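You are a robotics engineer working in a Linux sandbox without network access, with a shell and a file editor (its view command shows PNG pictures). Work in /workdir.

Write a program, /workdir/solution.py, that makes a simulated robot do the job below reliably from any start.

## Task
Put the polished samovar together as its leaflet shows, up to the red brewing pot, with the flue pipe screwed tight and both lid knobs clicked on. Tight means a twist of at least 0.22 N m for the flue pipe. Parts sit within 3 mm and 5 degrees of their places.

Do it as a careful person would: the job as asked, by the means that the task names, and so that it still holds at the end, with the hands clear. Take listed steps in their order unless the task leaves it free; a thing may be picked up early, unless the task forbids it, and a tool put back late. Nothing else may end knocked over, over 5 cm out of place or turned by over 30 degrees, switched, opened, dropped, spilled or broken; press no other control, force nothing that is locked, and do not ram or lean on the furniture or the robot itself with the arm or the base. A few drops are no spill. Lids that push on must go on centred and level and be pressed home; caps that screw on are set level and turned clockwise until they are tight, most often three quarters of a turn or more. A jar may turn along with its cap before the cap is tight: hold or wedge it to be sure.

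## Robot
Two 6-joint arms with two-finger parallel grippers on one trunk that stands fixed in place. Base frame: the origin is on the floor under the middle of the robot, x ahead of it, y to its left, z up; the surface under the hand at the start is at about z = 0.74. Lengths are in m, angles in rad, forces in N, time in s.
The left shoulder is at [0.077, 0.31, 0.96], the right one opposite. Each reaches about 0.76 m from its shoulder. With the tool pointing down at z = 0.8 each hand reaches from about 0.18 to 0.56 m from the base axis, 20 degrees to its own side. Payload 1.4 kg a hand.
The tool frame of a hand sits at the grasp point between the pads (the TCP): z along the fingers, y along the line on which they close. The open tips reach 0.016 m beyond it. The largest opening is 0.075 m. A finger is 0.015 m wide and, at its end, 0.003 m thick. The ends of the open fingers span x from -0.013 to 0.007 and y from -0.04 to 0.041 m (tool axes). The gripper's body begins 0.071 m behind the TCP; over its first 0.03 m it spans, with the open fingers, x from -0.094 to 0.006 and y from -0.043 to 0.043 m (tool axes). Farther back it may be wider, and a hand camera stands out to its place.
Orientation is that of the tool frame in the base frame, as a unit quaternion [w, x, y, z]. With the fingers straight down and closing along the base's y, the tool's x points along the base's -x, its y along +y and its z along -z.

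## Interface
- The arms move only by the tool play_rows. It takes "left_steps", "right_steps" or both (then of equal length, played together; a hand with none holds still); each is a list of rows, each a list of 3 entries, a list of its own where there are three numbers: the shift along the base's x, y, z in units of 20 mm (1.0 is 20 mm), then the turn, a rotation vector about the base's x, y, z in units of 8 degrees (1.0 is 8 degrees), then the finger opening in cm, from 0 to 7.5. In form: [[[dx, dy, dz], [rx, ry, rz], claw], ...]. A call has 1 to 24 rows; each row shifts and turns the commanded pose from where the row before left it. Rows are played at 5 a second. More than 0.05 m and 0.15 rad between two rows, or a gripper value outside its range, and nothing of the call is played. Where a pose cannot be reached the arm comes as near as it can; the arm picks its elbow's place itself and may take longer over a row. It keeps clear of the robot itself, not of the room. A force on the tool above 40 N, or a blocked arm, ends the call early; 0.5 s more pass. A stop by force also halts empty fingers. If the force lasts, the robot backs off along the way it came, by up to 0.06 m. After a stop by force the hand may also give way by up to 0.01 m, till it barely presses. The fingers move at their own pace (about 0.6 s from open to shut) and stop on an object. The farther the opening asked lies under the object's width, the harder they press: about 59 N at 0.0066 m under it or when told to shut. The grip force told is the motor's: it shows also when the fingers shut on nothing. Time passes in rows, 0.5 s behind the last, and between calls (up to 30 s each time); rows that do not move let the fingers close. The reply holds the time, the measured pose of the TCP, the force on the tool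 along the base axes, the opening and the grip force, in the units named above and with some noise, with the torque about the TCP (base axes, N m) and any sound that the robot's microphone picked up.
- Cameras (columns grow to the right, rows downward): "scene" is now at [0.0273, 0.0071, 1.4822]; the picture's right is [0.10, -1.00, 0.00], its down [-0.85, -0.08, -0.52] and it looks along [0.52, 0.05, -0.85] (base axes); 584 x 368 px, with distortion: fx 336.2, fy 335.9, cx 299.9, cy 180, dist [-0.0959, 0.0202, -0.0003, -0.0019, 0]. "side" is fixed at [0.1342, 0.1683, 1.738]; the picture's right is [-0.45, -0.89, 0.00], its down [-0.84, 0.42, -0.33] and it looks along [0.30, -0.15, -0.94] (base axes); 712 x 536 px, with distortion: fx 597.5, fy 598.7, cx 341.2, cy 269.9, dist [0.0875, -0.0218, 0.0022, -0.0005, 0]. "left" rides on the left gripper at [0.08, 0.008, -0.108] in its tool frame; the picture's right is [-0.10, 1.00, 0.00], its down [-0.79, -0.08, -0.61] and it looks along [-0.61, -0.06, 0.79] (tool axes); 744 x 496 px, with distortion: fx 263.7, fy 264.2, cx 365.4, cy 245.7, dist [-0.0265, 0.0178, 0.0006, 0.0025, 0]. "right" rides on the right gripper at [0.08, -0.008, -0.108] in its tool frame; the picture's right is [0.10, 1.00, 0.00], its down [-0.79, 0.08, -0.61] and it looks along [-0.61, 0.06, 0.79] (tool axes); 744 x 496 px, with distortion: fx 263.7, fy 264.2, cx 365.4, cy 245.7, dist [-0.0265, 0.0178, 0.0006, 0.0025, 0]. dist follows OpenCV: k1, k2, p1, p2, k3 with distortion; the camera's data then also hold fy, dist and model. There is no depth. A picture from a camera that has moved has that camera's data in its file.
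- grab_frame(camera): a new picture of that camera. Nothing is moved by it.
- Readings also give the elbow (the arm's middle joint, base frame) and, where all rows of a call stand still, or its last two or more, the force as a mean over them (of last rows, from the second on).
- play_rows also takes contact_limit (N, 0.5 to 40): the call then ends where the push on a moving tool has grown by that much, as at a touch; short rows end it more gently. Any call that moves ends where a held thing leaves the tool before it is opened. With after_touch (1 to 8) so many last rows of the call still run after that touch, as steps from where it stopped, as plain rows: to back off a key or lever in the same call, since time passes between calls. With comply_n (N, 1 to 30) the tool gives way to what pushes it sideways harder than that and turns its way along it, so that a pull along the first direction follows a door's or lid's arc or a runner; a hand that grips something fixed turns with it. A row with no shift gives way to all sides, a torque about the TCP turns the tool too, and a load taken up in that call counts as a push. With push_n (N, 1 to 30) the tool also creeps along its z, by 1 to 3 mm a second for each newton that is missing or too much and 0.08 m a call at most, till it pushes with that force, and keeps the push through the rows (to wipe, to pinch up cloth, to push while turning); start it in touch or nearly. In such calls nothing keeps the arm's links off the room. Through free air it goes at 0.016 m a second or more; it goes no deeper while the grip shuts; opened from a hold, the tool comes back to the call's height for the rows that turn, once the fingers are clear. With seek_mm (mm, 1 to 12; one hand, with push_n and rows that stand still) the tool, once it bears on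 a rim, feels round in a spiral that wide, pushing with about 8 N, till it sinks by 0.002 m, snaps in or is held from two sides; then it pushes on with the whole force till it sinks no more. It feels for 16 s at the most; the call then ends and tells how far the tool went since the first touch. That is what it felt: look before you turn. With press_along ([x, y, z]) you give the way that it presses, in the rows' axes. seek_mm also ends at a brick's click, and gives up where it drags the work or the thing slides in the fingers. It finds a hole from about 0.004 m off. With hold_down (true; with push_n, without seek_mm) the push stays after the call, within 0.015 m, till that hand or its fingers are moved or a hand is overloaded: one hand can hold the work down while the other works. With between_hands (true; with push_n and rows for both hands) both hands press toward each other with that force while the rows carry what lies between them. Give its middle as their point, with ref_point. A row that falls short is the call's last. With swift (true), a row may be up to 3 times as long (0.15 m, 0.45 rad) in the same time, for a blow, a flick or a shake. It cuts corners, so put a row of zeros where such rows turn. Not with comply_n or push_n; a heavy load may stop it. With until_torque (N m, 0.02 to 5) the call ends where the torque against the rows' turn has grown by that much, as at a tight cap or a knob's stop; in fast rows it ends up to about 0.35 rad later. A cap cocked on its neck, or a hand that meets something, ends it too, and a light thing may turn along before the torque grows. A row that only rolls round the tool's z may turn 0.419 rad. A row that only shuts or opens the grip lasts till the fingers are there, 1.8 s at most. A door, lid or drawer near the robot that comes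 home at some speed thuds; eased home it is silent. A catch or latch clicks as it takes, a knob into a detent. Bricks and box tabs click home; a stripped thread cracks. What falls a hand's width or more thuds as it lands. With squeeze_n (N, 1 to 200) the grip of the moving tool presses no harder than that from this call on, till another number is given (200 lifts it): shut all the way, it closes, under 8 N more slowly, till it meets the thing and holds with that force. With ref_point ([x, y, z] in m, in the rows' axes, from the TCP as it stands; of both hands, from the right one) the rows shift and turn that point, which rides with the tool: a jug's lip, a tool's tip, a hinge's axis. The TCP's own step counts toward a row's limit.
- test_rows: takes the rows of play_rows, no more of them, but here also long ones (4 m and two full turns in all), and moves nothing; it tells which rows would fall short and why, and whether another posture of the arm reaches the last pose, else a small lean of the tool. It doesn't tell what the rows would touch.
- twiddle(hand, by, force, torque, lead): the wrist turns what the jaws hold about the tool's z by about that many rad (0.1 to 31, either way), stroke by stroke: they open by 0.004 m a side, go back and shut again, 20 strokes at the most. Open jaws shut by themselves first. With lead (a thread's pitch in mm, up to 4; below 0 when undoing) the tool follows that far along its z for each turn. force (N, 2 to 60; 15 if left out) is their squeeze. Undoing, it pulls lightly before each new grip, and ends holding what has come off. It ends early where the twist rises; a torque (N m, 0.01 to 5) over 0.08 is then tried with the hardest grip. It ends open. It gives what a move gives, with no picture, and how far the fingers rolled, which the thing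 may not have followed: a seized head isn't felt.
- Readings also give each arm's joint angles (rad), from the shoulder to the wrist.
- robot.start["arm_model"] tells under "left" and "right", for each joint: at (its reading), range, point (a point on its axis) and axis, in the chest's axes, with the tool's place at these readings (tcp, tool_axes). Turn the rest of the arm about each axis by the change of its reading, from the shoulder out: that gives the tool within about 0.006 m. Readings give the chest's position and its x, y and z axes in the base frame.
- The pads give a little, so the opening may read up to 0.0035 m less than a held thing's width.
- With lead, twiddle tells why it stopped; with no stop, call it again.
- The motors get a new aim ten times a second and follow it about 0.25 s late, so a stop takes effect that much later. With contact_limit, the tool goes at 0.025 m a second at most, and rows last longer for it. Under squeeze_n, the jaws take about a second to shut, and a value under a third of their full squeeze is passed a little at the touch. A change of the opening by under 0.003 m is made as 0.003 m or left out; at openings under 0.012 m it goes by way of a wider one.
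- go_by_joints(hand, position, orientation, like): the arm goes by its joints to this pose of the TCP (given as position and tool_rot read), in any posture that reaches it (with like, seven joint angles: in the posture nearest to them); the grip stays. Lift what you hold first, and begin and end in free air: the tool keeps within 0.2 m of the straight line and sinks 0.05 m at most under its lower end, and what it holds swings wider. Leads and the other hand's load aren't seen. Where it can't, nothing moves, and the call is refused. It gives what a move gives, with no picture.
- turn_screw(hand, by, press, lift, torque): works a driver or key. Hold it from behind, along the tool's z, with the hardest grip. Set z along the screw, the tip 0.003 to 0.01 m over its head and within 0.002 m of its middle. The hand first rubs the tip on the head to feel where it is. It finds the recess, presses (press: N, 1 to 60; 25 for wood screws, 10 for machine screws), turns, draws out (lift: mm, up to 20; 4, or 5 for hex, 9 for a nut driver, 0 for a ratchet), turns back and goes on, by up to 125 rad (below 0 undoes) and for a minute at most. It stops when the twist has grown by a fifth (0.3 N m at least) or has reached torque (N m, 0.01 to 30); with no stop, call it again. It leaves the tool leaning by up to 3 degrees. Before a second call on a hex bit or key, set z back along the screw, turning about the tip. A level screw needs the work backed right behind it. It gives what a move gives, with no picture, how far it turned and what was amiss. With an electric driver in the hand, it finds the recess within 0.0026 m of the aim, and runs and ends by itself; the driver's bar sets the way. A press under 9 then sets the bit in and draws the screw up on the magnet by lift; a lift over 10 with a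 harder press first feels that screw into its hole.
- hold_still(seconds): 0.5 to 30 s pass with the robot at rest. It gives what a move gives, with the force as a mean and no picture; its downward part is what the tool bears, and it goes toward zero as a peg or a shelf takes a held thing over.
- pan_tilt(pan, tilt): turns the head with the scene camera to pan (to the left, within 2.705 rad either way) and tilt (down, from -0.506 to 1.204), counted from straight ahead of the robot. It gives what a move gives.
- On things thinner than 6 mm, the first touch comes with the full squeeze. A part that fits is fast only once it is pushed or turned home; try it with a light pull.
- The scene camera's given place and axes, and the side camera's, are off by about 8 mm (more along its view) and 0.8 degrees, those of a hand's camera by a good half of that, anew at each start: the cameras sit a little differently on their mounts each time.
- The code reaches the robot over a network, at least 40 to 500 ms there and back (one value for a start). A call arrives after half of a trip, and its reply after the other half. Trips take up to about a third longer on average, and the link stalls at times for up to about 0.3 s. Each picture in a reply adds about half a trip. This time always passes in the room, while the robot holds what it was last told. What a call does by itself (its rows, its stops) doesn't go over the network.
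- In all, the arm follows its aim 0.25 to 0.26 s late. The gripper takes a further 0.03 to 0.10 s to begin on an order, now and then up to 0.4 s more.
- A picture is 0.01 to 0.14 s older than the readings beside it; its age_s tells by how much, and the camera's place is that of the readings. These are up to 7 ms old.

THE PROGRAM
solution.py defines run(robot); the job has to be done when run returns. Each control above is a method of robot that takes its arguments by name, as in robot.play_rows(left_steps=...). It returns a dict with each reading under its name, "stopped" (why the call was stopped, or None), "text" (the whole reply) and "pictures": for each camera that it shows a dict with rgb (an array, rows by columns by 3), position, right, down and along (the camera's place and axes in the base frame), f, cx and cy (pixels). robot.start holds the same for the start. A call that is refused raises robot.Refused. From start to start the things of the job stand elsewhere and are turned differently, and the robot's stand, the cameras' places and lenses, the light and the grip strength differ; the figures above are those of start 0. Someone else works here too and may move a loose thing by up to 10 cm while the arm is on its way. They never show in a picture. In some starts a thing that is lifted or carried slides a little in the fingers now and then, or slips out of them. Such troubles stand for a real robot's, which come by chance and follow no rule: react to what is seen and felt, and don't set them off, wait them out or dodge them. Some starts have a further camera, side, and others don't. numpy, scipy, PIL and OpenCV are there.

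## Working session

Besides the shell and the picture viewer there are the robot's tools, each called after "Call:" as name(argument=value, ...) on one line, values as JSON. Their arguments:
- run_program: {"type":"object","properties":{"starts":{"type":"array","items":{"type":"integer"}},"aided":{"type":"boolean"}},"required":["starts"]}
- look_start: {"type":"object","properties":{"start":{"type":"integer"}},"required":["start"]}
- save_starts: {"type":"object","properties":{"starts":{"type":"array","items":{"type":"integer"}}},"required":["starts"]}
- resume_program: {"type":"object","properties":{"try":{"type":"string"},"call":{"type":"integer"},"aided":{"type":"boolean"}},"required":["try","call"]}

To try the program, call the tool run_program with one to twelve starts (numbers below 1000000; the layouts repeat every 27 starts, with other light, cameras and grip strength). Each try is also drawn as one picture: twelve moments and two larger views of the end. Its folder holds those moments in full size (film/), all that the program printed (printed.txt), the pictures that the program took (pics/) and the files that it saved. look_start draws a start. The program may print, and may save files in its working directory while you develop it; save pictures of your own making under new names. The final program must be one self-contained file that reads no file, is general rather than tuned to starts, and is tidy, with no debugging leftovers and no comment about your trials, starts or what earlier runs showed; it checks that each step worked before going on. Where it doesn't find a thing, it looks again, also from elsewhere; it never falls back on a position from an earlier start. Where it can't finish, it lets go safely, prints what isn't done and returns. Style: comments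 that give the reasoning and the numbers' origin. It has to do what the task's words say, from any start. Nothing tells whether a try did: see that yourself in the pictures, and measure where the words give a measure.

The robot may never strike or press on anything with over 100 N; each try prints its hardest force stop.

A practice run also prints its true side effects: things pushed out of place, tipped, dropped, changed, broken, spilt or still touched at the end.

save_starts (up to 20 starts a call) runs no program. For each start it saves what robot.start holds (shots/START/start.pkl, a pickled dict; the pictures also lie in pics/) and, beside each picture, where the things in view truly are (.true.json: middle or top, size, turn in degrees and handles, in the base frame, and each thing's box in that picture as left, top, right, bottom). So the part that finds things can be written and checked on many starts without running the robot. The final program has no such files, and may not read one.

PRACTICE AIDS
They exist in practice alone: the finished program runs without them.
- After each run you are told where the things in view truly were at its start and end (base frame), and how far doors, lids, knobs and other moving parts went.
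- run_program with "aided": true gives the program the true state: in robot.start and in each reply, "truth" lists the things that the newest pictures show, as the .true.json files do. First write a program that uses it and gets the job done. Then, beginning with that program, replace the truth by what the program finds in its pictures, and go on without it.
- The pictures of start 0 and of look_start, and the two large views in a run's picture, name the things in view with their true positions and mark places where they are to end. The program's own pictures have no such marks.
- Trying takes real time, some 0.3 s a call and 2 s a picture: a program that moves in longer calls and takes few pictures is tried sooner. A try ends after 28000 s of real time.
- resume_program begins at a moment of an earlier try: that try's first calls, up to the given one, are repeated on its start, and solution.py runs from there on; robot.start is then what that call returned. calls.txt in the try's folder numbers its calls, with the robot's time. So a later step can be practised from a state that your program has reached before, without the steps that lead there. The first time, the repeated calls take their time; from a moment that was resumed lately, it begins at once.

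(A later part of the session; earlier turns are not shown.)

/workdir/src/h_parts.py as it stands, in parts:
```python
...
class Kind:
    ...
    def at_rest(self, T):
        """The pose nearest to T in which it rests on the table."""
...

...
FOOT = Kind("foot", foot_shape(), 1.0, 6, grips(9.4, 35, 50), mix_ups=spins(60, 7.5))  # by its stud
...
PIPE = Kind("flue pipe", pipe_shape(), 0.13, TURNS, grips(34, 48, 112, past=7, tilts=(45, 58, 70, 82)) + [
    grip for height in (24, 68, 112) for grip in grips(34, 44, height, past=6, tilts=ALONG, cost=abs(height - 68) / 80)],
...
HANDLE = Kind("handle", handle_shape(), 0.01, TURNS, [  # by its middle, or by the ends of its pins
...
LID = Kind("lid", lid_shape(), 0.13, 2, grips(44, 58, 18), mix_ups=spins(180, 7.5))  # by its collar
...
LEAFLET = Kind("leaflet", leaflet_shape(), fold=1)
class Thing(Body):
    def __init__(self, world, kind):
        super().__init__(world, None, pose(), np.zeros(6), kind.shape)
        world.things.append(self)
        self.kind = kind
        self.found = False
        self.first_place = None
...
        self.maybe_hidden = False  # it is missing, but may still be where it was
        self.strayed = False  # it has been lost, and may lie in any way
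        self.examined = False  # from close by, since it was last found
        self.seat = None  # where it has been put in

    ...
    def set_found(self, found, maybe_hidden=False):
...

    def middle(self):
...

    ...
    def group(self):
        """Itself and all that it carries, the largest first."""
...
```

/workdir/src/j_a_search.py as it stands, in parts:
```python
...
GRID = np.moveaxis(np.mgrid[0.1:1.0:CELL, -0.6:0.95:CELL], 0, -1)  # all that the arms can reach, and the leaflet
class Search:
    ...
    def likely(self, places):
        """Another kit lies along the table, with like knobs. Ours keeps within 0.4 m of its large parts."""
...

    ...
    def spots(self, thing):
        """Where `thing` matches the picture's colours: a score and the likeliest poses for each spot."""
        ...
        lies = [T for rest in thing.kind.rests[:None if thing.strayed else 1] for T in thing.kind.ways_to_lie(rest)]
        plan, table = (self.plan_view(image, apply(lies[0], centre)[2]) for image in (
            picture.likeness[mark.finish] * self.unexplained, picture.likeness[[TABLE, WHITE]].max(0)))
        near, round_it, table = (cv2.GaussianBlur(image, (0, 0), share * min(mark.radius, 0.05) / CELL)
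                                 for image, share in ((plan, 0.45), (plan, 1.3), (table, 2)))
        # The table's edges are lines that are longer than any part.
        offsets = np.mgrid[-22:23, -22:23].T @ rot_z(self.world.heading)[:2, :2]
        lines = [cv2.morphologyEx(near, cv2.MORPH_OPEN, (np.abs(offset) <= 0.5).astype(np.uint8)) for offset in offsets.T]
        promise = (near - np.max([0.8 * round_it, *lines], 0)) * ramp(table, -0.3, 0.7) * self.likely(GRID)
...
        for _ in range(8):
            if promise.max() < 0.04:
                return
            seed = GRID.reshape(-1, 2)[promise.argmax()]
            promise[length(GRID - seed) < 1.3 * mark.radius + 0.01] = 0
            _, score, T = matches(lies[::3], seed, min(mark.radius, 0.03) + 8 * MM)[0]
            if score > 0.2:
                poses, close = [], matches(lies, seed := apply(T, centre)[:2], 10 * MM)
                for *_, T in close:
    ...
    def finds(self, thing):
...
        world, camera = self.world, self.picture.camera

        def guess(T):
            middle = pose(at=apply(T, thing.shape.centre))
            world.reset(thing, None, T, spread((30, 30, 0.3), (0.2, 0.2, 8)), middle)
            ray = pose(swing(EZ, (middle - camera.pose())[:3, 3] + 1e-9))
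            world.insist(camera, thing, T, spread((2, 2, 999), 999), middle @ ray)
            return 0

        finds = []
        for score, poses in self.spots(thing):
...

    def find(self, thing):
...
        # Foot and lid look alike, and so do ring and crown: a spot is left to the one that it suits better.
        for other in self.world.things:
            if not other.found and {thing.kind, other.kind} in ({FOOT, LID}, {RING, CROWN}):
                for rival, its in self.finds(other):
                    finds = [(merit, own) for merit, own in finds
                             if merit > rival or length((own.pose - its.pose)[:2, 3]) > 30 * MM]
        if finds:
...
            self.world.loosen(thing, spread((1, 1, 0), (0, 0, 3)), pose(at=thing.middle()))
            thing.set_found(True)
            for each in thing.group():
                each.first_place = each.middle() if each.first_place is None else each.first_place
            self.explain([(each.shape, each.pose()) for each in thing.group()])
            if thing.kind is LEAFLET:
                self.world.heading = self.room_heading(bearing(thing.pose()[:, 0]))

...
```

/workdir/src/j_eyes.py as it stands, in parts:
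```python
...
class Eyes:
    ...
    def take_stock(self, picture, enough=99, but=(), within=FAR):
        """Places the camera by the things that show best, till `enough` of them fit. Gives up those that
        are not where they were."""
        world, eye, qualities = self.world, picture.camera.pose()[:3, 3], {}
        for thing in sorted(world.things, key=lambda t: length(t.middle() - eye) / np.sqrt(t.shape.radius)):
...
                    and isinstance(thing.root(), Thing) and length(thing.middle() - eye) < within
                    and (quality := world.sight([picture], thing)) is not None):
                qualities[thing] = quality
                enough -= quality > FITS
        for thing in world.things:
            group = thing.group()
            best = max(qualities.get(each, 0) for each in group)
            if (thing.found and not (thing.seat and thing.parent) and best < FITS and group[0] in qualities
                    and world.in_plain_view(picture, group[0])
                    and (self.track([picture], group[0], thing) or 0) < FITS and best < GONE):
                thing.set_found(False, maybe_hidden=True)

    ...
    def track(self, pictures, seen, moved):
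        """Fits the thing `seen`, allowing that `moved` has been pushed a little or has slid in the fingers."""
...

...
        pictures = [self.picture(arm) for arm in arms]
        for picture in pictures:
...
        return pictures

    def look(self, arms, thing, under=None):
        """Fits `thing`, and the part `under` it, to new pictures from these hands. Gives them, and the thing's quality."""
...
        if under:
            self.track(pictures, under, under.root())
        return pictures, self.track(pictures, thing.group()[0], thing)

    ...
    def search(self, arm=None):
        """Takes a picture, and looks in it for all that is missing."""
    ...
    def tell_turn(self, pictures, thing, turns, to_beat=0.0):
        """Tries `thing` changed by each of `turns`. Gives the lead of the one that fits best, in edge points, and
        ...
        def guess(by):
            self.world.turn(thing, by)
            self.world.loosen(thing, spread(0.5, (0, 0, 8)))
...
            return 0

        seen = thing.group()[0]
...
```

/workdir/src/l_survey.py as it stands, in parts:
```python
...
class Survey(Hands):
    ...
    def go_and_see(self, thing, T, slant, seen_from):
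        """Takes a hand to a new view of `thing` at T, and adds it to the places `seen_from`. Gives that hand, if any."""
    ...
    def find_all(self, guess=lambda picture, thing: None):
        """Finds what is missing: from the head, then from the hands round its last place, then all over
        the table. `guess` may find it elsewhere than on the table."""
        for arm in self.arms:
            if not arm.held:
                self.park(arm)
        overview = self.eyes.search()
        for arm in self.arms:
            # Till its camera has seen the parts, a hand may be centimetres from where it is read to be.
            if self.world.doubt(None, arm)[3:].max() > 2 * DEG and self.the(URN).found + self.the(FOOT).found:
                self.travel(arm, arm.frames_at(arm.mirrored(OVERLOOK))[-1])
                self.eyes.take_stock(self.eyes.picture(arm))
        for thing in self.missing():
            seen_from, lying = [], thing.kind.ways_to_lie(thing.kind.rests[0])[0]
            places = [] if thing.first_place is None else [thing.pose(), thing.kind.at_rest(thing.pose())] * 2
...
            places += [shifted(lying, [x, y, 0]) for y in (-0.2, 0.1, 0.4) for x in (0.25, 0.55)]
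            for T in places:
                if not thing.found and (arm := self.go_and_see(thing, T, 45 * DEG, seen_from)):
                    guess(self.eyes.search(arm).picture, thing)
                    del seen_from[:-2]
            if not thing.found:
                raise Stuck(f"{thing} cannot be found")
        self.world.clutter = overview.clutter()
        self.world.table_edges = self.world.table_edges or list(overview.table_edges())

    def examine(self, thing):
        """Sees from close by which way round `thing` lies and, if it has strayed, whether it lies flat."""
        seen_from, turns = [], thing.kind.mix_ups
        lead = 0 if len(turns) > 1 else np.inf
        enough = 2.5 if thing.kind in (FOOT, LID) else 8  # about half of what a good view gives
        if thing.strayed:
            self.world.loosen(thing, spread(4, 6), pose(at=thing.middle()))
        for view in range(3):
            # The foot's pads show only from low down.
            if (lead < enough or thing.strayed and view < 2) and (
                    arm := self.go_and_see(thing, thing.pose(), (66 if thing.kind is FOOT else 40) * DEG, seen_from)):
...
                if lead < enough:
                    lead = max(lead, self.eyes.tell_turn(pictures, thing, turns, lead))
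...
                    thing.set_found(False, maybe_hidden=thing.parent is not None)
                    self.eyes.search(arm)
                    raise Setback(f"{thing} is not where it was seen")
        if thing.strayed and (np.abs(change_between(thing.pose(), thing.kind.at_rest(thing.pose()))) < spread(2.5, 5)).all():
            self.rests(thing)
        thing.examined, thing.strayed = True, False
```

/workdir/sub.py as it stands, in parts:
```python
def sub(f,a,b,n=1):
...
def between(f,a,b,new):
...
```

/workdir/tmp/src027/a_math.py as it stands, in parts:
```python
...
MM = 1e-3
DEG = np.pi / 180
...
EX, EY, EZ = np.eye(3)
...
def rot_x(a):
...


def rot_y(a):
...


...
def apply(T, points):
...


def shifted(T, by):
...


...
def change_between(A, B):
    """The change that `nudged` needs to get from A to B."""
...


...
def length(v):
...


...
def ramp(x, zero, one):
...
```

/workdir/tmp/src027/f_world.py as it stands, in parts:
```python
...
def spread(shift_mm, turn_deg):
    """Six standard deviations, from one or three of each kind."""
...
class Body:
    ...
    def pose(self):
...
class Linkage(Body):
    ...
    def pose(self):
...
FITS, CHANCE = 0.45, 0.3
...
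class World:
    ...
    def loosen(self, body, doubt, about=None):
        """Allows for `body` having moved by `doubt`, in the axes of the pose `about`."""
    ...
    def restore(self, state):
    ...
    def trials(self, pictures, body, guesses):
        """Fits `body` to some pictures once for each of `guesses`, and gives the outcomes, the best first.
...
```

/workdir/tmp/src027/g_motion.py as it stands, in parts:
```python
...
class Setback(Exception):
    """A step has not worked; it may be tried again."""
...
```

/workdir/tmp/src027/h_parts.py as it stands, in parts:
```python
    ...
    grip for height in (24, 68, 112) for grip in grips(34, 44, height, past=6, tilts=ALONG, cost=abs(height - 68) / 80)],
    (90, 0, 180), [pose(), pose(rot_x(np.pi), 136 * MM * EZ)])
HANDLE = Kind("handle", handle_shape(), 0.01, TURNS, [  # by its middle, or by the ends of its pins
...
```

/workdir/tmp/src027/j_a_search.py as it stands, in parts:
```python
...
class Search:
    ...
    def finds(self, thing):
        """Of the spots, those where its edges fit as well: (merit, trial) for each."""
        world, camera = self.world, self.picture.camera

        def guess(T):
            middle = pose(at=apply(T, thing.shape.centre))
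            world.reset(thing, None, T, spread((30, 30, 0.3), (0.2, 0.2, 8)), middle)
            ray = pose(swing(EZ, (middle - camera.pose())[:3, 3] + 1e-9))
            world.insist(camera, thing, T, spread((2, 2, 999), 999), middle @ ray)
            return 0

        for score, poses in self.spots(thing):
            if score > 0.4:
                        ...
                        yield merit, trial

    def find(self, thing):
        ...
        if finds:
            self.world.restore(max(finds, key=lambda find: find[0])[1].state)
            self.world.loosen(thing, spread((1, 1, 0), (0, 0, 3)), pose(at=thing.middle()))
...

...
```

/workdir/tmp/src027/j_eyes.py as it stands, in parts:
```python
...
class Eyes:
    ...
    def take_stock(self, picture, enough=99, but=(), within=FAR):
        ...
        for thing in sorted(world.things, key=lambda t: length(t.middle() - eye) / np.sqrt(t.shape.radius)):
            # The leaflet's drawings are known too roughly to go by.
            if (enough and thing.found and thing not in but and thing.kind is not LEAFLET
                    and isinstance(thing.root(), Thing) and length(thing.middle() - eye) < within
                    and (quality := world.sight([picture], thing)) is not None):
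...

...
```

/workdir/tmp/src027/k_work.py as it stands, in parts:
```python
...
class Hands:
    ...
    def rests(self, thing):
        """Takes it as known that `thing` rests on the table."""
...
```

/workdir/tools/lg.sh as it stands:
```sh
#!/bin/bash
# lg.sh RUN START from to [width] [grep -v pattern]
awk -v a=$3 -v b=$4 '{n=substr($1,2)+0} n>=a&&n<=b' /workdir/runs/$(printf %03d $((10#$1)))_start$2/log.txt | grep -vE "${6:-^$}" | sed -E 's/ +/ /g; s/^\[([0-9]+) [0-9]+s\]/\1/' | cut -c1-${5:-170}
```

View /workdir/tmp/a.png

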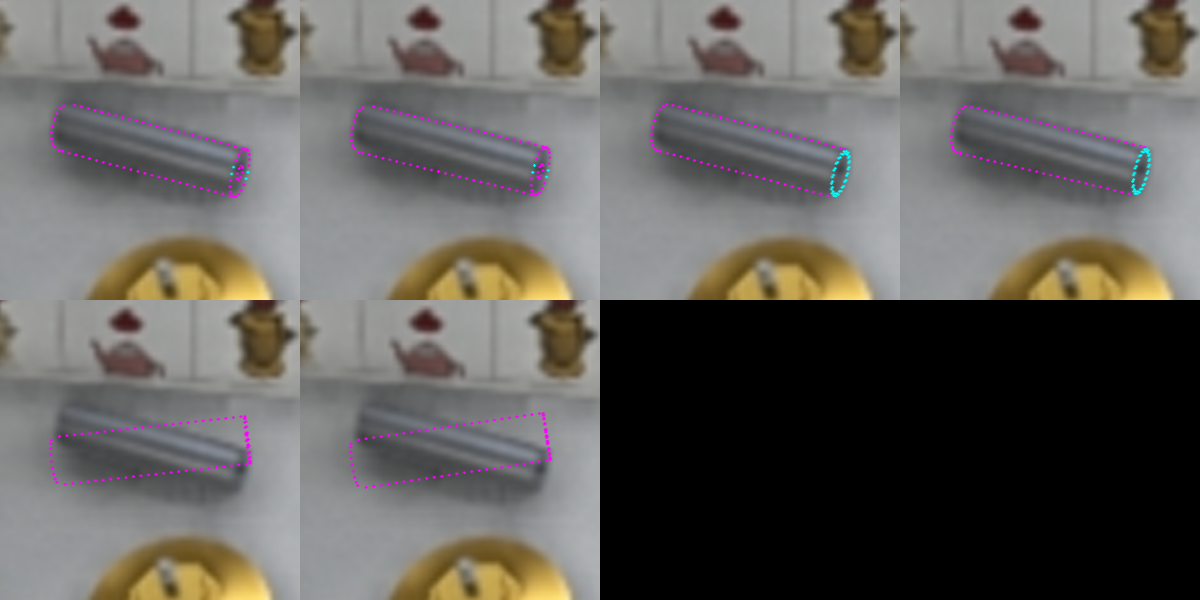

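```bash
cd /workdir && export OMP_NUM_THREADS=1 && cp -r src tmp/src027 && python - <<'E'
from sub import *
S='/workdir/src/j_a_search.py';Y='/workdir/src/j_eyes.py'
sub('h','''    (90, 0, 180), [pose(), pose(rot_x(np.pi), 136 * MM * EZ)])''',
'''    (90, 0, 180), [pose(rot_x(end) @ rot_y(askew * DEG), 68 * MM * EZ) @ pose(at=-68 * MM * EZ)
                   for end in (0, np.pi) for askew in range(-8, 9, 4)])''')
sub('h','''        self.first_place = None
''','''        self.first_place = None
        self.false_places = []  # where it seemed to be, till it was looked at from close by
''')
sub(Y,'''            self.world.loosen(thing, spread(0.5, (0, 0, 8)))
            return 0
''','''            self.world.loosen(thing, spread(0.5, (0, 0, 8)))
            if thing.kind is PIPE:  # a fit with its ends mixed up leaves it some millimetres off
                self.world.loosen(thing, spread((5, 5, 1), (1, 1, 4)), pose(at=thing.middle()))
            return 0
''')
sub(Y,'''            # The leaflet's drawings are known too roughly to go by.
            if (enough and thing.found and thing not in but and thing.kind is not LEAFLET
''','''            # The leaflet's drawings are known too roughly to go by, and so is the pipe till its ends are told apart.
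            rough = thing.kind is LEAFLET or thing.kind is PIPE and not thing.examined
            if (enough and thing.found and thing not in but and not rough
''')
sub(S,'''        """Of the spots, those where its edges fit as well: (merit, trial) for each."""''','''        """Fits its edges at each of the spots: (merit, trial), the best first."""''')
sub(S,'''        for score, poses in self.spots(thing):
            if score > 0.4:
                for trial in world.trials([self.picture], thing.group()[0], [functools.partial(guess, T) for T in poses])[:1]:
                    if (merit := score + 2 * trial.quality) > 1.8:  # the thing itself scores about 0.85 + 2 * 0.7
                        yield merit, trial

    def find(self, thing):
        finds = list(self.finds(thing))
''','''        finds = []
        for score, poses in self.spots(thing):
            guesses = [functools.partial(guess, T) for T in poses]
            if score > 0.4 and (trials := world.trials([self.picture], thing.group()[0], guesses)):
                trial = max(trials, key=lambda trial: trial.quality)
                refuted = sum(length(apply(trial.pose, thing.shape.centre) - place) < 25 * MM for place in thing.false_places)
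                finds.append((score + 2 * trial.quality - 0.3 * refuted, trial))
        return sorted(finds, key=lambda find: -find[0])

    def find(self, thing):
        finds = [find for find in self.finds(thing) if find[0] > 1.8]  # the thing itself scores about 0.85 + 2 * 0.7
''')
sub(S,'''            self.world.restore(max(finds, key=lambda find: find[0])[1].state)''','''            self.world.restore(finds[0][1].state)''')
sub(S,'''ramp(table, -0.3, 0.7) * self.likely(GRID)
''','''ramp(table, -0.3, 0.7) * self.likely(GRID)
        promise[(np.abs(GRID) < (0.15, 0.41)).all(-1)] = 0  # under the robot's own plate
''')
sub('l','''            places += [shifted(lying''','''            places += [trial.pose for merit, trial in overview.finds(thing)[:2] if merit > 1.4]
            places += [shifted(lying''')
between('l','    def examine(self, thing):',None,'''    def examine(self, thing):
        """Sees from close by which way round `thing` lies and, if it has strayed, whether it lies flat."""
        seen_from, turns = [], thing.kind.mix_ups
        lead = 0 if len(turns) > 1 else np.inf
        enough = 2.5 if thing.kind in (FOOT, LID) else 8  # about half of what a good view gives
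        if thing.strayed:
            self.world.loosen(thing, spread(4, 6), pose(at=thing.middle()))
        for view in range(3):
            # The foot's pads show only from low down.
            if (lead < enough or thing.strayed and view < 2) and (
                    arm := self.go_and_see(thing, thing.pose(), (66 if thing.kind is FOOT else 40) * DEG, seen_from)):
                pictures = self.eyes.views([arm], but=[thing])
                if lead < enough:
                    lead = max(lead, self.eyes.tell_turn(pictures, thing, turns, lead))
                quality = self.eyes.track(pictures, thing.group()[0], thing)
                # Any two grey lines can pass for the pipe's sides, but not for its ends.
                if quality is not None and quality < CHANCE or thing.kind is PIPE and view == 2 and lead < enough / 2:
                    thing.false_places.append(thing.middle())
                    thing.set_found(False, maybe_hidden=thing.parent is not None)
                    self.eyes.search(arm)
                    raise Setback(f"{thing} is not where it was seen")
        if thing.strayed and (np.abs(change_between(thing.pose(), thing.kind.at_rest(thing.pose()))) < spread(2.5, 5)).all():
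            self.rests(thing)
        thing.examined, thing.strayed = True, False


''')
sub(Y,'''    def look(self, arms, thing, under=None):
        """Fits `thing`, and the part `under` it, to new pictures from these hands. Gives them, and the thing's quality."""
        pictures = [self.picture(arm) for arm in arms]
        for picture in pictures:
            self.take_stock(picture, 2, [thing, under])
''','''    def views(self, arms, but):
        """New pictures from these hands, each placed by two things other than those in `but`."""
        pictures = [self.picture(arm) for arm in arms]
        for picture in pictures:
            self.take_stock(picture, 2, but)
        return pictures

    def look(self, arms, thing, under=None):
        """Fits `thing`, and the part `under` it, to new pictures from these hands. Gives them, and the thing's quality."""
        pictures = self.views(arms, but=[thing, under])
''')
E
cat src/g_motion.py src/i_space.py
```

```text
# ----------------------------------------------------------------------------
# Moving an arm
# ----------------------------------------------------------------------------

class Setback(Exception):
    """A step has not worked; it may be tried again."""


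class Arm(Linkage):
    # The joints are springs (N m / rad), and friction holds them this far (rad) behind their command.
    STIFFNESS = np.array([80, 80, 80, 10, 10, 10])
    FRICTION = np.array([0.007, 0.015, 0.008, 0.005, 0.005, 0.005])

    def __init__(self, robot, world, side):
        super().__init__(world, side, robot.start)
        world.arms.append(self)
        self.robot, self.reply = robot, robot.start
        self.command, self.sent = self.q, forward(side, self.q)
        self.lag = np.array([self.FRICTION, -self.FRICTION])  # as learnt, for each way of turning
        self.opening = 75 * MM
        self.held = self.grip = None
        self.balked = []  # the tool's poses at setbacks

    def mirrored(self, posture):
        """A posture of the left arm, as this arm takes it."""
        return posture * [SIDES[self.side], 1, 1, 1, SIDES[self.side], SIDES[self.side]]

    def take_in(self, reply):
        self.reply = reply
        self.world.heard += str(reply.get("heard") or "")
        for arm in self.world.arms:
            arm.read(reply)

    def send(self, postures, **options):
        """Commands these postures, one a row."""
        for first in range(0, len(postures), 24):
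            rows = []
            for self.command in postures[first:first + 24]:
                # The robot rounds each row, so they are rounded here and the rest is carried on.
                T = forward(self.side, self.command)
                shift = (T - self.sent)[:3, 3].round(4)
                turn = vector_of(T[:3, :3] @ self.sent[:3, :3].T).round(3)
                self.sent = pose(rot_of(turn) @ self.sent[:3, :3], self.sent[:3, 3] + shift)
                rows.append([(shift / 0.02).tolist(), (turn / (8 * DEG)).tolist(),
                             float(np.clip(100 * self.opening, 0, 7.5))])
            self.take_in(self.robot.play_rows(**{self.side + "_steps": rows}, **options))
            if self.reply["stopped"] or "short by" in self.reply["text"]:
                why = self.reply["stopped"] or f"the {self.side} hand falls short"
                self.resume()
                raise Setback(why)
            if self.has_dropped():
                raise Setback(f"{self.held} has slipped out")

    def has_dropped(self):
        return self.held and self.width < self.grip.width / 3

    def resume(self):
        """Rows are relative, so after a stop the command is made a known pose again."""
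        self.command = self.q + self.yield_to(self.q)
        self.sent = forward(self.side, self.command)
        x, y, z, w = Rotation.from_matrix(self.sent[:3, :3]).as_quat().tolist()
        try:
            self.take_in(self.robot.go_by_joints(
                hand=self.side, position=self.sent[:3, 3].tolist(), orientation=[w, x, y, z],
                like=self.reply[self.side + "_joint angles"]))
        except self.robot.Refused:
            pass  # the stop has left the command near the tool, and the lag that is learnt takes up the rest

    def yield_to(self, q, push=0.0):
        """How far the joints give way under the load, and when it is pressed down with `push` N."""
        frames = self.frames_at(q)
        up, wrench = frames[-1][2, :3], np.zeros(6)
        if self.held:
            for force, spot in ((9.81 * self.load, self.held.shape.centre), (-push, np.zeros(3))):
                wrench += force * np.r_[up, np.cross(apply(self.held.local, spot), up)]
        return jacobian(frames).T @ wrench / self.STIFFNESS

    def follow(self, postures, pace, push=0.0, learn=False, **options):
        """Goes through the postures at `pace` m a row, leading each joint by its friction."""
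        way = np.vstack([self.q, postures])
        turning = np.clip(np.diff(way, axis=0) / 1.5e-3, -1, 1)
        aims = [q + self.yield_to(q, push) + self.lag[0] * (1 + t) / 2 + self.lag[1] * (1 - t) / 2
                for q, t in zip(way[1:], turning)]
        aims = np.clip(aims, JOINT_LOW - [0, 0, 0.1, 0, 0, 0], JOINT_HIGH)
        self.send(paced(self.side, np.vstack([self.command, aims]), pace), **options)
        if learn:
            self.lag += 0.5 * np.clip(way[-1] - self.q, -0.015, 0.015) * [turning[-1] == 1, turning[-1] == -1]
            self.lag = np.clip(self.lag, -0.04, 0.04)

    def line(self, A, B):
        """Postures along the straight way of the tool from A to B."""
        shift, turn = (B - A)[:3, 3], vector_of(B[:3, :3] @ A[:3, :3].T)
        shares = np.linspace(0, 1, int(max(length(shift) / 0.015, length(turn) / 0.1)) + 2)[1:]
        return [self.posture(pose(rot_of(s * turn) @ A[:3, :3], A[:3, 3] + s * shift)) for s in shares]

    def glide(self, T, pace=8 * MM, **options):
        """Moves the tool straight to T."""
        postures = self.line(self.pose(), T)
        if slack(postures[-1]) < -0.03:
            raise Setback("the hand cannot reach there")
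        self.follow(postures, pace, **options)

    def settle(self, T, within):
        """Moves the tool straight to T in free air, and again till it is there, asking a little less each time."""
        spot = self.held.local[:, 3] if self.held else [0, 0, 0, 1]
        for tolerance in within + np.array([0, 0, 0.2, 0.5, 0.8, 1.1, 1.5, 2]) * MM:
            self.glide(T, learn=True)
            if length((T - self.pose()) @ spot * [1, 1, 0.35, 0]) < tolerance:
                return
        raise Setback(f"the {self.side} hand does not get to its place")

    def set_opening(self, opening, step=75 * MM):
        """Moves the fingers, by `step` at a time."""
        for self.opening in np.linspace(self.opening, opening, int(abs(opening - self.opening) / step) + 2)[1:]:
            self.send([self.command])

    def bear_down(self, push):
        """Rests the held thing where it is, and presses on it with `push` N."""
        self.follow([self.q], 5 * MM, push=9.81 * self.load + push)


def refined(postures, step):
    return np.vstack([postures[:1]] + [np.linspace(a, b, int(np.abs(b - a).max() / step) + 2)[1:]
                                       for a, b in zip(postures, postures[1:])])


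def paced(side, postures, pace):
    """One posture a row, along straight lines in joint space."""
    fine = refined(postures, 0.04)
    tools = [forward(side, q) for q in fine]
    steps = np.array([change_between(A, B) for A, B in zip(tools, tools[1:])])
    rows = np.r_[0, np.maximum(length(steps[:, :3]) / pace, length(steps[:, 3:]) / 0.105).cumsum()]
    # Start and stop gently; the fastest row is then 1.3 times the mean, still under 0.15 rad.
    share = np.linspace(0, 1, int(rows[-1]) + 2)[1:]
    marks = rows[-1] * (share - 0.3 * np.sin(2 * np.pi * share) / (2 * np.pi))
    return np.column_stack([np.interp(marks, rows, joint) for joint in fine.T])


# ----------------------------------------------------------------------------
# Keeping clear of things, and finding a way between them
# ----------------------------------------------------------------------------

REACH_SLACK = 0.07  # rad kept from the joints' ends, for friction, load and corrections
WAY_CLEARANCE = 20 * MM  # a moving hand trails its command by 10 mm and more
TIGHTEST = 2.6 * MM  # skins that cross have points nearer than this


@functools.cache
def hand_balls(opening):
    """Points on a hand, and a margin for each that grows with its distance from the tips."""
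    points = np.vstack([PALM.skin, CAMERA_STALK.skin]
                       + [shape.skin + sign * opening / 2 * EY for sign, shape in FINGERS.items()])
    points = np.vstack([thinned(points[(low < points[:, 2]) & (points[:, 2] <= high)], cell * MM)
                        for low, high, cell in ((-0.008, 1, 4), (-0.04, -0.008, 9), (-1, -0.04, 17))])
    return np.column_stack([points, np.minimum(0.07 * (0.0154 - points[:, 2]), 6 * MM)])


@functools.cache
def limb_balls():
    return [(joint, np.column_stack([np.linspace(a, b, int(length(np.subtract(b, a)) / 25) + 2)]) * MM, r * MM)
            for joint, a, b, r in LIMBS if joint > 1]


def swollen(placed, by):
    """Clouds of points round the placed shapes, `by` m farther out."""
    return [apply(T, shape.coarse_skin) + by * way for shape, T in placed for way in np.vstack([np.eye(3), -np.eye(3)])]


class Space:
    """What one arm has to keep clear of, as a cloud of points."""

    def __init__(self, arm, but=(), also=(), other_arm=True):
        self.arm = arm
        clouds = [apply(arm.world.trunk.pose(), TRUNK.skin), *also]
        clouds += [thing.skin() for thing in arm.world.things if thing.found and thing not in but and thing is not arm.held]
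        for other in arm.world.arms:
            if other_arm and other is not arm:
                clouds += swollen(other.shapes(), 20 * MM)  # the robot stops well before its arms meet
        self.tree = cKDTree(np.vstack(clouds + arm.world.clutter), balanced_tree=False, compact_nodes=False)

    def gaps(self, q, opening, within, load=None):
        """Clearance of each point of the arm, and of the thing `load` in its hand, up to `within`."""
        frames, hand = self.arm.frames_at(q), hand_balls(round(opening, 3))
        groups = [(apply(frames[-1], hand[:, :3]), hand[:, 3])]
        groups += [(apply(frames[joint], points), radius) for joint, points, radius in limb_balls()]
        if load:
            groups.append((apply(frames[-1] @ load.local, load.shape.coarse_skin), 0))
        gaps = [np.minimum(self.tree.query(points, distance_upper_bound=within + np.max(margin))[0],
                           points[:, 2] - TABLE_Z + 1 * MM) - margin for points, margin in groups]
        return np.minimum(np.concatenate(gaps), within)

    def gap(self, q):
        arm = self.arm
        return self.gaps(q, arm.width if arm.held else arm.opening, 40 * MM, arm.held).min()

    def detours(self, ends):
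        """Postures to try on the way: first some above its two ends, then ever wilder mixes of those."""
        arm, known = self.arm, list(ends)
        # Higher up, the hand may have to draw back, or to lean back about what it holds.
        for up, (back, lean), q in itertools.product((0.04, 0.1, 0.18), ((0, 0), (0.07, 0), (0.03, 0.45)), ends):
            T, (out, across, _) = arm.frames_at(q)[-1], rot_z(q[0]).T
            pivot = pose(at=(T @ arm.held.local if arm.held else T)[:3, 3])
            above = arm.posture(shifted(pivot, up * EZ - back * out) @ pose(rot_of(-lean * across)) @ inverse(pivot) @ T)
            if slack(above) > REACH_SLACK:
                known.append(above)
                yield above
        dice = np.random.default_rng(0)
        for wildness in np.linspace(0.1, 0.5, 400):
            one, other = dice.choice(known, 2)
            q = dice.normal(one + (other - one) * dice.random(6).round(), wildness)
            if slack(q := np.clip(q, JOINT_LOW + REACH_SLACK, JOINT_HIGH - REACH_SLACK)) > REACH_SLACK / 2:
                yield q

    def way_to(self, goal):
        """Postures that lead the arm to `goal`, if any. A tree of clear legs grows from each end till they meet."""
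        ends = [self.arm.q, goal]
        # The ends lie near things, so less room is asked for there.
        at_ends = np.array([min(gap, 0.6 * gap) - 1.5 * MM for gap in map(self.gap, ends)])

        def toward(start, end):
            """The last clear posture on the straight way from `start` to `end`."""
            whole, done, last = sweep(end - start), 0, start
            while done < whole:
                q = start + (end - start) * done / whole
                need = min(clearance, *(at_ends + 0.08 * sweep(ends - q)))
                if (spare := self.gap(q) - need) < 0:
                    return last
                done, last = done + spare + max(need, 6 * MM), q
            return end

        def nearest(tree, q):
            return min(tree, key=lambda way: sweep(way[-1] - q))

        for clearance in (WAY_CLEARANCE, WAY_CLEARANCE / 3):
            trees = [[end] for end in ends[:1]], [[end] for end in ends[1:]]
            for aim, k in itertools.product([goal, *self.detours(ends)], (0, 1)):
                branch = nearest(trees[k], aim)
                if sweep((q := toward(branch[-1], aim)) - branch[-1]) < 10 * MM and q is not goal:
                    continue
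                trees[k].append(branch := branch + [q])
                other = nearest(trees[1 - k], q)
                if toward(q, other[-1]) is other[-1]:
                    rest, way = (branch + other[::-1])[::1 - 2 * k], []
                    while len(rest) > 1:  # leaves out the corners that can be cut
                        rest = rest[next(i for i in range(len(rest) - 1, 0, -1)
                                         if i == 1 or toward(rest[0], rest[i]) is rest[i]):]
                        way.append(rest[0])
                    return way


def sweep(change):
    """About how far (m) the farthest point of an arm moves when its joints change by so much."""
    return length(change * [0.55, 0.55, 0.4, 0.3, 0.22, 0.16])


# ----------------------------------------------------------------------------
# Choosing the hand and the grip for a move
# ----------------------------------------------------------------------------

HOVER = 40 * MM  # from this far above a hand takes its first look


def way_in(tool):
    """The fingers come from as nearly above as they can without sweeping sideways."""
    return unit(EZ - tool[2, 1] * tool[:3, 1])


def workable(tool):
    """The fingers point downward, and close along a line that is not too steep."""
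    return tool[2, 2] < 0 and abs(tool[2, 1]) < 0.55


def effort(space, tool, opening, rise):
    """How awkward it is to work with the tool at this pose, and to rise from it."""
    low = space.arm.posture(tool)
    if slack(low) < REACH_SLACK:
        return np.inf
    high = space.arm.posture(shifted(tool, rise * way_in(tool)))
    if slack(high) < REACH_SLACK:
        return np.inf
    gaps = space.gaps(low, opening, 20 * MM)
    for q in (high, (low + high) / 2):
        if gaps.min() > TIGHTEST:
            gaps = np.minimum(gaps, space.gaps(q, opening, 20 * MM))
    if gaps.min() <= TIGHTEST:
        return np.inf
    # The robot may refuse to go within 10 mm of its trunk, and it judges that by the motors' readings.
    by_trunk = TRUNK.distance(apply(forward(space.arm.side, low), PALM.coarse_skin), 20 * MM).min()
    # A nearly straight elbow magnifies the motors' jitter; a leaning hand sees less well and
    # meets the part askew.
    return (np.square(1 - gaps / (20 * MM)).sum() / 25 + 3 * ramp(min(low[2], high[2]), 1.3, 0.6) ** 2
            + ramp(min(slack(low), slack(high)), 0.4, REACH_SLACK) + 0.1 * low[5] ** 2
            + 2 * (1 + tool[2, 2]) + 6 * abs(tool[2, 1]) + 12 * ramp(by_trunk, 20 * MM, 0)
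            + sum(2 * (length(change_between(T, tool) / spread(80, 25)) < 1) for T in space.arm.balked))


@dataclasses.dataclass
class Move:
    cost: float = np.inf
    arm: Arm = None
    grip: Grip = None
    tool: np.ndarray = None  # in the thing's frame
    goal: np.ndarray = None

    def __bool__(self):
        return self.arm is not None


class Planner:
    """Weighs the ways of moving one thing."""

    def __init__(self, thing, but=(), also=()):
        self.thing = thing
        self.spaces = {arm: Space(arm, [thing, *but], also, other_arm=False) for arm in thing.world.arms}
        self.efforts = {}

    def effort(self, arm, tool, opening, rise):
        key = arm, (tool + 1e-7).round(4).tobytes(), opening, rise
        if key not in self.efforts:
            self.efforts[key] = effort(self.spaces[arm], tool, opening, rise)
        return self.efforts[key]

    def picks(self, start=None, grips=None):
        """The ways of picking the thing up from the pose `start`, or from where it is, best first."""
        grips = grips or self.thing.kind.grips
        if start is None:
            start, arm = self.thing.pose(), self.thing.parent
            if arm in self.spaces:
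                return [Move(0, arm, arm.grip, inverse(self.thing.local))] if arm.grip in grips else []
        picks = [Move(grip.cost + self.effort(arm, T, grip.opening, HOVER), arm, grip, tool)
                 for grip in grips for tool, T in zip(grip.tools, start @ grip.askew @ grip.tools)
                 if workable(T) for arm in self.spaces]
        return sorted((pick for pick in picks if pick.cost < np.inf), key=lambda pick: pick.cost)

    def pick_cost(self, start=None):
        return min((pick.cost for pick in self.picks(start)), default=np.inf)

    def best(self, picks, goals, rise=HOVER):
        """The easiest move that begins with one of `picks` and ends at one of the poses `goals`."""
        best = Move()
        for pick, goal in itertools.product(picks, goals):
            if pick.cost > best.cost - 0.05:
                break
            if workable(T := goal @ pick.tool):
                cost = pick.cost + self.effort(pick.arm, T, pick.grip.opening, rise)
                if cost < best.cost:
                    best = dataclasses.replace(pick, cost=cost, goal=goal)
        return best


# ----------------------------------------------------------------------------
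# Choosing where a hand's camera looks from
# ----------------------------------------------------------------------------

STANCES = [(abs(lean - 10) / 120 + (roll / 130) ** 2, rot_y(-lean * DEG) @ DOWN @ rot_z(roll * DEG))
           for lean in (-15, 10, 35, 60) for roll in range(-100, 101, 25)]


def viewpoint(arms, thing, T, slant, unlike=(), blocking=(), lowest=0):
    """The arm and the tool's pose that best show `thing` at T: from `slant` rad off its axis, and from another
    side than the cameras at the places `unlike`. The arm keeps off the placed shapes `blocking` and above `lowest`."""
    middle, options = apply(T, thing.shape.centre), []
    costs, rots = map(np.array, zip(*STANCES))
    for azimuth, elevation in itertools.product(range(0, 360, 18), (24, 36, 50, 66)):
        way = rot_z(azimuth * DEG) @ rot_y(-elevation * DEG) @ EX
        cost = (((np.arccos(abs(way @ T[:3, 2])) - slant) / (22 * DEG)) ** 2
                + sum(4 * max(way @ unit(place - middle), 0) ** 2 for place in unlike))
        for arm, distance in itertools.product(arms, (0.19, 0.24, 0.3, 0.37)):
            eye = middle + (distance + 0.4 * thing.shape.radius) * way
            facing = rot_z(bearing(eye - shoulder(arm.side))) @ rots
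            right, down, ahead = (-way @ facing @ arm.mount[:3, :3]).T
            # The lower part of the picture shows the hand itself.
            for k in np.flatnonzero((np.abs(right) < 0.9 * ahead) & (np.abs(down + 0.2 * ahead) < 0.42 * ahead)):
                options.append((cost + distance / 0.1 + costs[k], arm, facing[k], eye))

    marks = apply(T, thing.shape.coarse_skin[::len(thing.shape.coarse_skin) // 50 + 1])
    placed = [(other.shape, other.pose()) for other in thing.world.things if other.found and other is not thing]
    placed += [(TRUNK, thing.world.trunk.pose()), *blocking]
    clouds = [apply(T, thing.shape.skin), *swollen(blocking, 10 * MM)]
    spaces = {arm: Space(arm, also=clouds, other_arm=False) for arm in arms}
    best = np.inf, None, None
    for cost, arm, rot, eye in sorted(options, key=lambda option: option[0]):
        if cost > best[0] - 0.3:
            break
        q = arm.posture(tool := pose(rot, eye - rot @ arm.mount[:3, 3]))
        if slack(q) > REACH_SLACK and tool[2, 3] > lowest and spaces[arm].gaps(q, arm.opening, 36 * MM).min() > 35 * MM:
            hidden = cast(eye, unit(marks - eye), placed + arm.shapes(q, stalk=False))[0] < length(marks - eye) - 3 * MM
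            seen = apply(inverse(tool @ arm.mount), marks)
            cut_off = (np.abs(seen[:, :2]) > seen[:, 2:] * [1.25, 0.83]).any()  # a little inside the picture's edges
            cost += 5 * hidden.mean() + 3 * cut_off + ramp(q[2], 1.1, 0.6)
            best = min(best, (cost, arm, tool), key=lambda option: option[0])
    return best[1:]
```

```bash
cd /workdir && export OMP_NUM_THREADS=1 && python tools/yaws.py 27 2>&1 | cut -c1-330; python tools/turns.py 27 2>&1 | cut -c1-250; grep -h VERDICT runs/027_start*/log.txt runs/026_start*/log.txt | cut -c1-400
```

```text
23 rel 1; 422:[-2, -2, -2, 1, -2] tight at 429
35 rel -2; tight at 297
40 rel 0; 423:[-2, -1, -1, -1, 0] tight at 430
41 rel 0; tight at 0
42 rel 0; tight at 394
43 rel 3; 422:[-8, -8, -8, 3, 0] tight at 429
44 rel 1; 525:[-2, -1, -1, -1, 0] tight at 532
46 rel -2; 430:[-3, -3, -5, -6, -2] tight at 437
47 rel -1; 467:[-3, -4, -4, -2, -2] tight at 472
48 rel -1; 419:[-10, 21, 35, -2, -1] tight at 426
49 rel 0; tight at 438
23 [222, 223, 218, 223, 207] 1093 end rel 256
35 [205, 224, 222, 225, 218] 1094 end rel 19
40 [15, 219, 223, 224, 222, 192] 1095 end rel 30
42 [207, 222, 226, 219, 219] 1093 end rel 258
43 [188, 220, 218, 222, 223, 26] 1097 end rel 88
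44 [204, 223, 225, 222, 220] 1094 end rel 180
46 [17, 220, 223, 225, 222, 199] 1106 end rel 232
47 [85, 69, 83, 69, 86, 69, 85, 85, 84, 85, 87, 17, 189] 1093 end rel 183
48 [189, 222, 225, 222, 226, 11] 1095 end rel 165
49 [34, 225, 218, 221, 225, 172] 1095 end rel 299
[856 1214s] VERDICT OK 1.7 ['21:the flue pipe is not where it should be', '28:the flue pipe is not where it should be', '35:the flue pipe is not where it should be', '621:the lid knob has slipped out']
[908 1230s] VERDICT CHECK knob:57.0mm,0d,t91 crown:261.2mm,0d,t0 pot:383.1mm,-150d,t0 cap:406.6mm,0d,t0 ['500:the lid knob has slipped out', '600:the lid knob has slipped out', '750:the lid knob does not go in', '846:the lid knob does not go in', '892:the left hand does not get to its place', '896:no hand can take the lid knob to its place', '898:no hand can take the lid knob to its place', '900:n
[561 807s] VERDICT CHECK key:366.1mm,32d,t100 lid:258.5mm,-60d,t0 knob:273.8mm,0d,t0 knob:302.0mm,0d,t0 crown:420.5mm,0d,t0 pot:519.3mm,36d,t0 cap:380.9mm,0d,t0 ['123:the vent ring does not sit right', '524:the tap key has slipped out', '541:no hand can get at the tap key', '544:no hand can get at the tap key', '547:no hand can get at the tap key', '550:no hand can get at the tap key', '553:no han
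[333 653s] VERDICT CHECK pipe:323.7mm,0d,t90 key:390.5mm,48d,t0 handle:224.5mm,0d,t14 handle:371.6mm,0d,t14 lid:445.8mm,35d,t0 knob:204.2mm,0d,t90 knob:234.5mm,0d,t90 crown:2 ['63:the lid knob has slipped out', '257:the lid knob has slipped out', '312:no hand can get at the flue pipe', '316:no hand can get at the flue pipe', '319:no hand can get at the flue pipe', '321:no hand can get at the flue 
[1290 1715s] VERDICT CHECK knob:92.4mm,0d,t75 knob:9.1mm,0d,t75 crown:310.3mm,0d,t0 pot:250.7mm,140d,t0 cap:418.6mm,0d,t0 ['129:the vent ring does not sit right', '529:the left hand does not get to its place', '591:the lid knob has slipped out', '735:the lid knob does not go in', '842:the lid knob does not go in', '943:the lid knob does not go in', '1007:the lid knob does not sit right', '1057:the
[819 1254s] VERDICT OK 2.2 ['124:the brewing pot lid has been moved', '632:the lid knob has slipped out']
[688 1314s] VERDICT CHECK key:423.0mm,38d,t100 lid:263.9mm,73d,t0 knob:369.4mm,0d,t0 knob:333.6mm,0d,t0 crown:564.2mm,0d,t0 pot:279.4mm,-91d,t0 cap:434.3mm,0d,t0 ['28:the flue pipe is not where it should be', '297:the left hand does not get to its place', '316:the left hand does not get to its place', '332:the left hand does not get to its place', '335:stopped in row 7 (left hand): the held thing'
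[129 317s] VERDICT CHECK ring:254.8mm,0d,t0 urn:235.2mm,0d,t0 pipe:295.4mm,0d,t90 key:445.5mm,-56d,t0 handle:525.9mm,0d,t14 handle:434.0mm,0d,t14 lid:255.9mm,-88d,t0 knob:309 ['76:the flue pipe has been moved', '83:the flue pipe is not where it should be', '90:the flue pipe is not where it should be', '97:the flue pipe is not where it should be', '104:the flue pipe is not where it should be', '111
[1045 1463s] VERDICT OK 2.3 ['534:the tap key has slipped out', '629:the tap key does not sit right', '780:the lid knob has slipped out', '852:the lid knob has slipped out']
[971 1645s] VERDICT OK 2.4 ['22:the urn is not where it should be', '421:the flue pipe does not get tight', '594:the tap key has slipped out', '670:the tap key does not sit right']
[803 1286s] VERDICT CHECK urn:2.6mm,0d,t0 handle:2.9mm,0d,t28 foot:0.0mm,14d,t0 ['86:the lid knob has slipped out']
[634 1053s] VERDICT CHECK knob:202.3mm,0d,t0 knob:173.1mm,0d,t0 crown:232.3mm,0d,t0 pot:320.5mm,68d,t0 cap:477.1mm,0d,t0 ['78:the lid knob has slipped out', '600:the lid knob has slipped out', '615:no hand can get at the lid knob', '618:no hand can get at the lid knob', '621:no hand can get at the lid knob', '624:no hand can get at the lid knob', '627:no hand can get at the lid knob', '629:no hand
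[705 1306s] VERDICT CHECK key:2.9mm,0d,t0 ['514:the lid knob has been moved']
[707 1063s] VERDICT OK 1.4 ['19:the foot is not where it should be']
[786 1183s] VERDICT OK 1.4 ['20:the flue pipe is not where it should be']
[738 1042s] VERDICT OK 1.4 ['651:stopped in row 4 (right hand): the held thin']
[770 1235s] VERDICT CHECK knob:3.4mm,0d,t0 ['30:the flue pipe is not where it should be', '646:the crown has been moved']
[736 1117s] VERDICT OK 2.5 None
[734 1033s] VERDICT CHECK handle:2.5mm,0d,t6 cap:489.2mm,0d,t0 ['639:the crown has been moved', '714:no hand can get at the brewing pot lid', '718:no hand can get at the brewing pot lid', '720:no hand can get at the brewing pot lid', '722:no hand can get at the brewing pot lid', '724:no hand can get at the brewing pot lid', '726:no hand can get at the brewing pot lid', '728:no hand can get at the 
[796 1130s] VERDICT OK 2.2 None
[896 1513s] VERDICT CHECK handle:2.8mm,0d,t15 ['27:the urn is not where it should be']
[890 1364s] VERDICT OK 2.2 ['199:the vent ring does not sit right']
    _run(robot);v=verdict(robot);log('VERDICT',v,D.get('said'));_print(v,'cpu %.0f'%time.process_time(),D.get('said',[])[:6])
[799 1072s] VERDICT OK 1.4 None
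```

```bash
cd /workdir && export OMP_NUM_THREADS=1 && cat tools/yaws.py; bash tools/lg.sh 27 48 385 436 200 "way|opening"
```

```text
import pickle,numpy as np,sys,glob,re
for d in sorted(glob.glob(f'/workdir/runs/{int(sys.argv[1]):03d}_start*'),key=lambda d:int(d.split('start')[1])):
    L=open(d+'/log.txt').read();m=re.search(r'\[(\d+) \d+s\] === STATE 3pipe',L)
    if not m: continue
    f=open(d+'/snaps.pkl','rb');last=None;out=''
    while 1:
        try: x=pickle.load(f)
        except EOFError: break
        if x['call']<int(m[1]): continue
        u={t['name']:t for t in x['truth']};r=np.array([u[k]['yaw'] for k in('samovar foot','vent ring','samovar urn')]+[1e3*v for v in u['samovar foot']['centre'][:2]])
        if last is None: last=r;out+=f'rel {(r[0]-r[2]+30)%60-30:.0f};'
        d_=(r-last+180)%360-180
        if np.abs(d_).max()>1.5: out+=f" {x['call']}:{d_.round().astype(int).tolist()}";last=r
    print(d.split('start')[1],out,'tight at',(re.search(r'\[(\d+) \d+s\] === STATE 4hand',L) or [0,0])[1])
389 look lr foot81 lid76 pot65 foot69 | urn q70 d0.2,0.0 [351. 28.1 787.4] t0.2 true [330. 10.] [787. 899.] t0 y-41.0 | pipe q58 d2.4,0.4 [351.4 28.5 799.3] t0.1 true [348. 32.] [799. 935.] t0 y1.0
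390 glide l err [-1.1 0.4 -0.6] z 926.1 [-1.0, 0.1, -1.7] L
391 glide l err [-0.1 0.2 0.2] z 926.9 [0.5, -0.7, -0.6] L
393 glide l err [-1.2 2.1 -2.4] z 796.9 [-0.3, -0.5, 5.3] 0.06
394 glide l err [-1.3 1.2 -0.5] z 796.4 [-2.2, 2.2, 5.3] 0.09
395 glide l err [-1.4 1.8 -0.2] z 796.2 [-4.6, 4.8, 4.2] 0.12
396 glide l err [-1.7 2.7 0. ] z 796.2 [-3.4, 3.9, 3.4] 0.1
397 glide l err [-0.9 2.7 0.1] z 796.4 [1.5, -0.4, 7.3] 0.1
398 glide l err [-0.5 3.1 -0.3] z 796.1 [-1.6, 3.1, 5.5] 0.09
399 glide l err [-0.3 2.8 0.6] z 796.7 [4.7, -2.2, 7.5] 0.06
400 glide l err [ 0.6 2. -0. ] z 796.7 [0.4, -0.9, 4.1] 0.07
401 glide l err [ 1. 2.2 -0.1] z 796.6 [5.4, -4.8, 7.2] 0.08
402 glide l err [1.7 1.9 0.2] z 796.8 [3.9, -1.5, 6.3] 0.05
403 glide l err [1.5 0.7 0.1] z 796.9 [4.4, -1.1, 3.2] 0.07
404 glide l err [ 2.1 0.3 -0.3] z 796.6 [4.3, -2.1, 4.3] 0.04
405 glide l err [ 2.6 0.5 -0.1] z 796.5 [2.6, -1.4, 4.6] 0.19
412 look lr foot81 lid77 pot65 foot71 | urn q70 d0.1,0.1 [351. 28.1 787.4] t0.2 true [330. 10.] [787. 899.] t0 y-41.0 | pipe q58 d2.4,0.3 [351.9 29.3 798.3] t0.3 true [348. 32.] [798. 934.] t0 y135.0
413 glide l err [-0. -0.6 0.9] z 926.5 [2.3, -2.2, 0.3] L
415 glide l err [-4.9 1.5 -2.5] z 795.7 [-5.9, 4.7, 3.4] 0.13
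416 glide l err [-3.5 2.2 -0.3] z 795.5 [-4.6, 4.0, 3.6] 0.41
417 glide l err [-3.9 3.2 -1.4] z 794.0 [-1.1, -1.0, 16.3] 0.69
418 bear 2 z 796.6 [-2.7, 2.4, 1.0]
420 look lr | TURN foot lead 174.9 yaw 55
424 glide l err [-1.2 0.4 -1.6] z 965.2 [-4.4, 3.5, -2.0] 
426 look lr urn76 hold68 urn67 pot66 | foot q69 d4.9,7.5 [346.5 33.4 740.2] t0.1 true [347. 31.] [740. 812.] t0 y-51.0 | pipe q64 d2.1,0.8 [348.4 33. 798.4] t0.1 true [347. 31.] [798. 934.] t0 y114.0
426 SITS pipe [ 1.6 -1.2 0.2 -0.1 0. 4.5]
426 === STATE 4handle cpu 55
427 look s urn71 pipe68 foot82 hold77 pot73 lid75 crow68 key70 hand62 hand63 knob82 knob83
427 MOVE handle right cost 5.0 tilt 52 w 17 from [ 643.9 -204.9] to [427.9 27.2 877. ]
430 look r hold71 hand74 hand69 key71
431 glide r err [-1.8 0.2 0.7] z 787.9 [1.8, 0.0, 2.2] L
432 glide r err [-1.4 0.3 -1.7] z 785.5 [-4.1, 0.1, 0.2] L
433 glide r err [1.5 0.1 3.3] z 790.6 [3.5, -0.2, -0.8] L
434 glide r err [0.8 0.8 0.7] z 788.0 [3.8, 0.3, 0.9] L
435 look r hold70 hand69 | handle q74 d0.2,0.1 [ 643.4 -204.9 756.8] t89.5 true [ 642. -206.] [747. 767.] t14 y-85.0
436 glide r err [-2. -1.2 -2.6] z 764.3 [0.1, 0.4, 1.3] L
```

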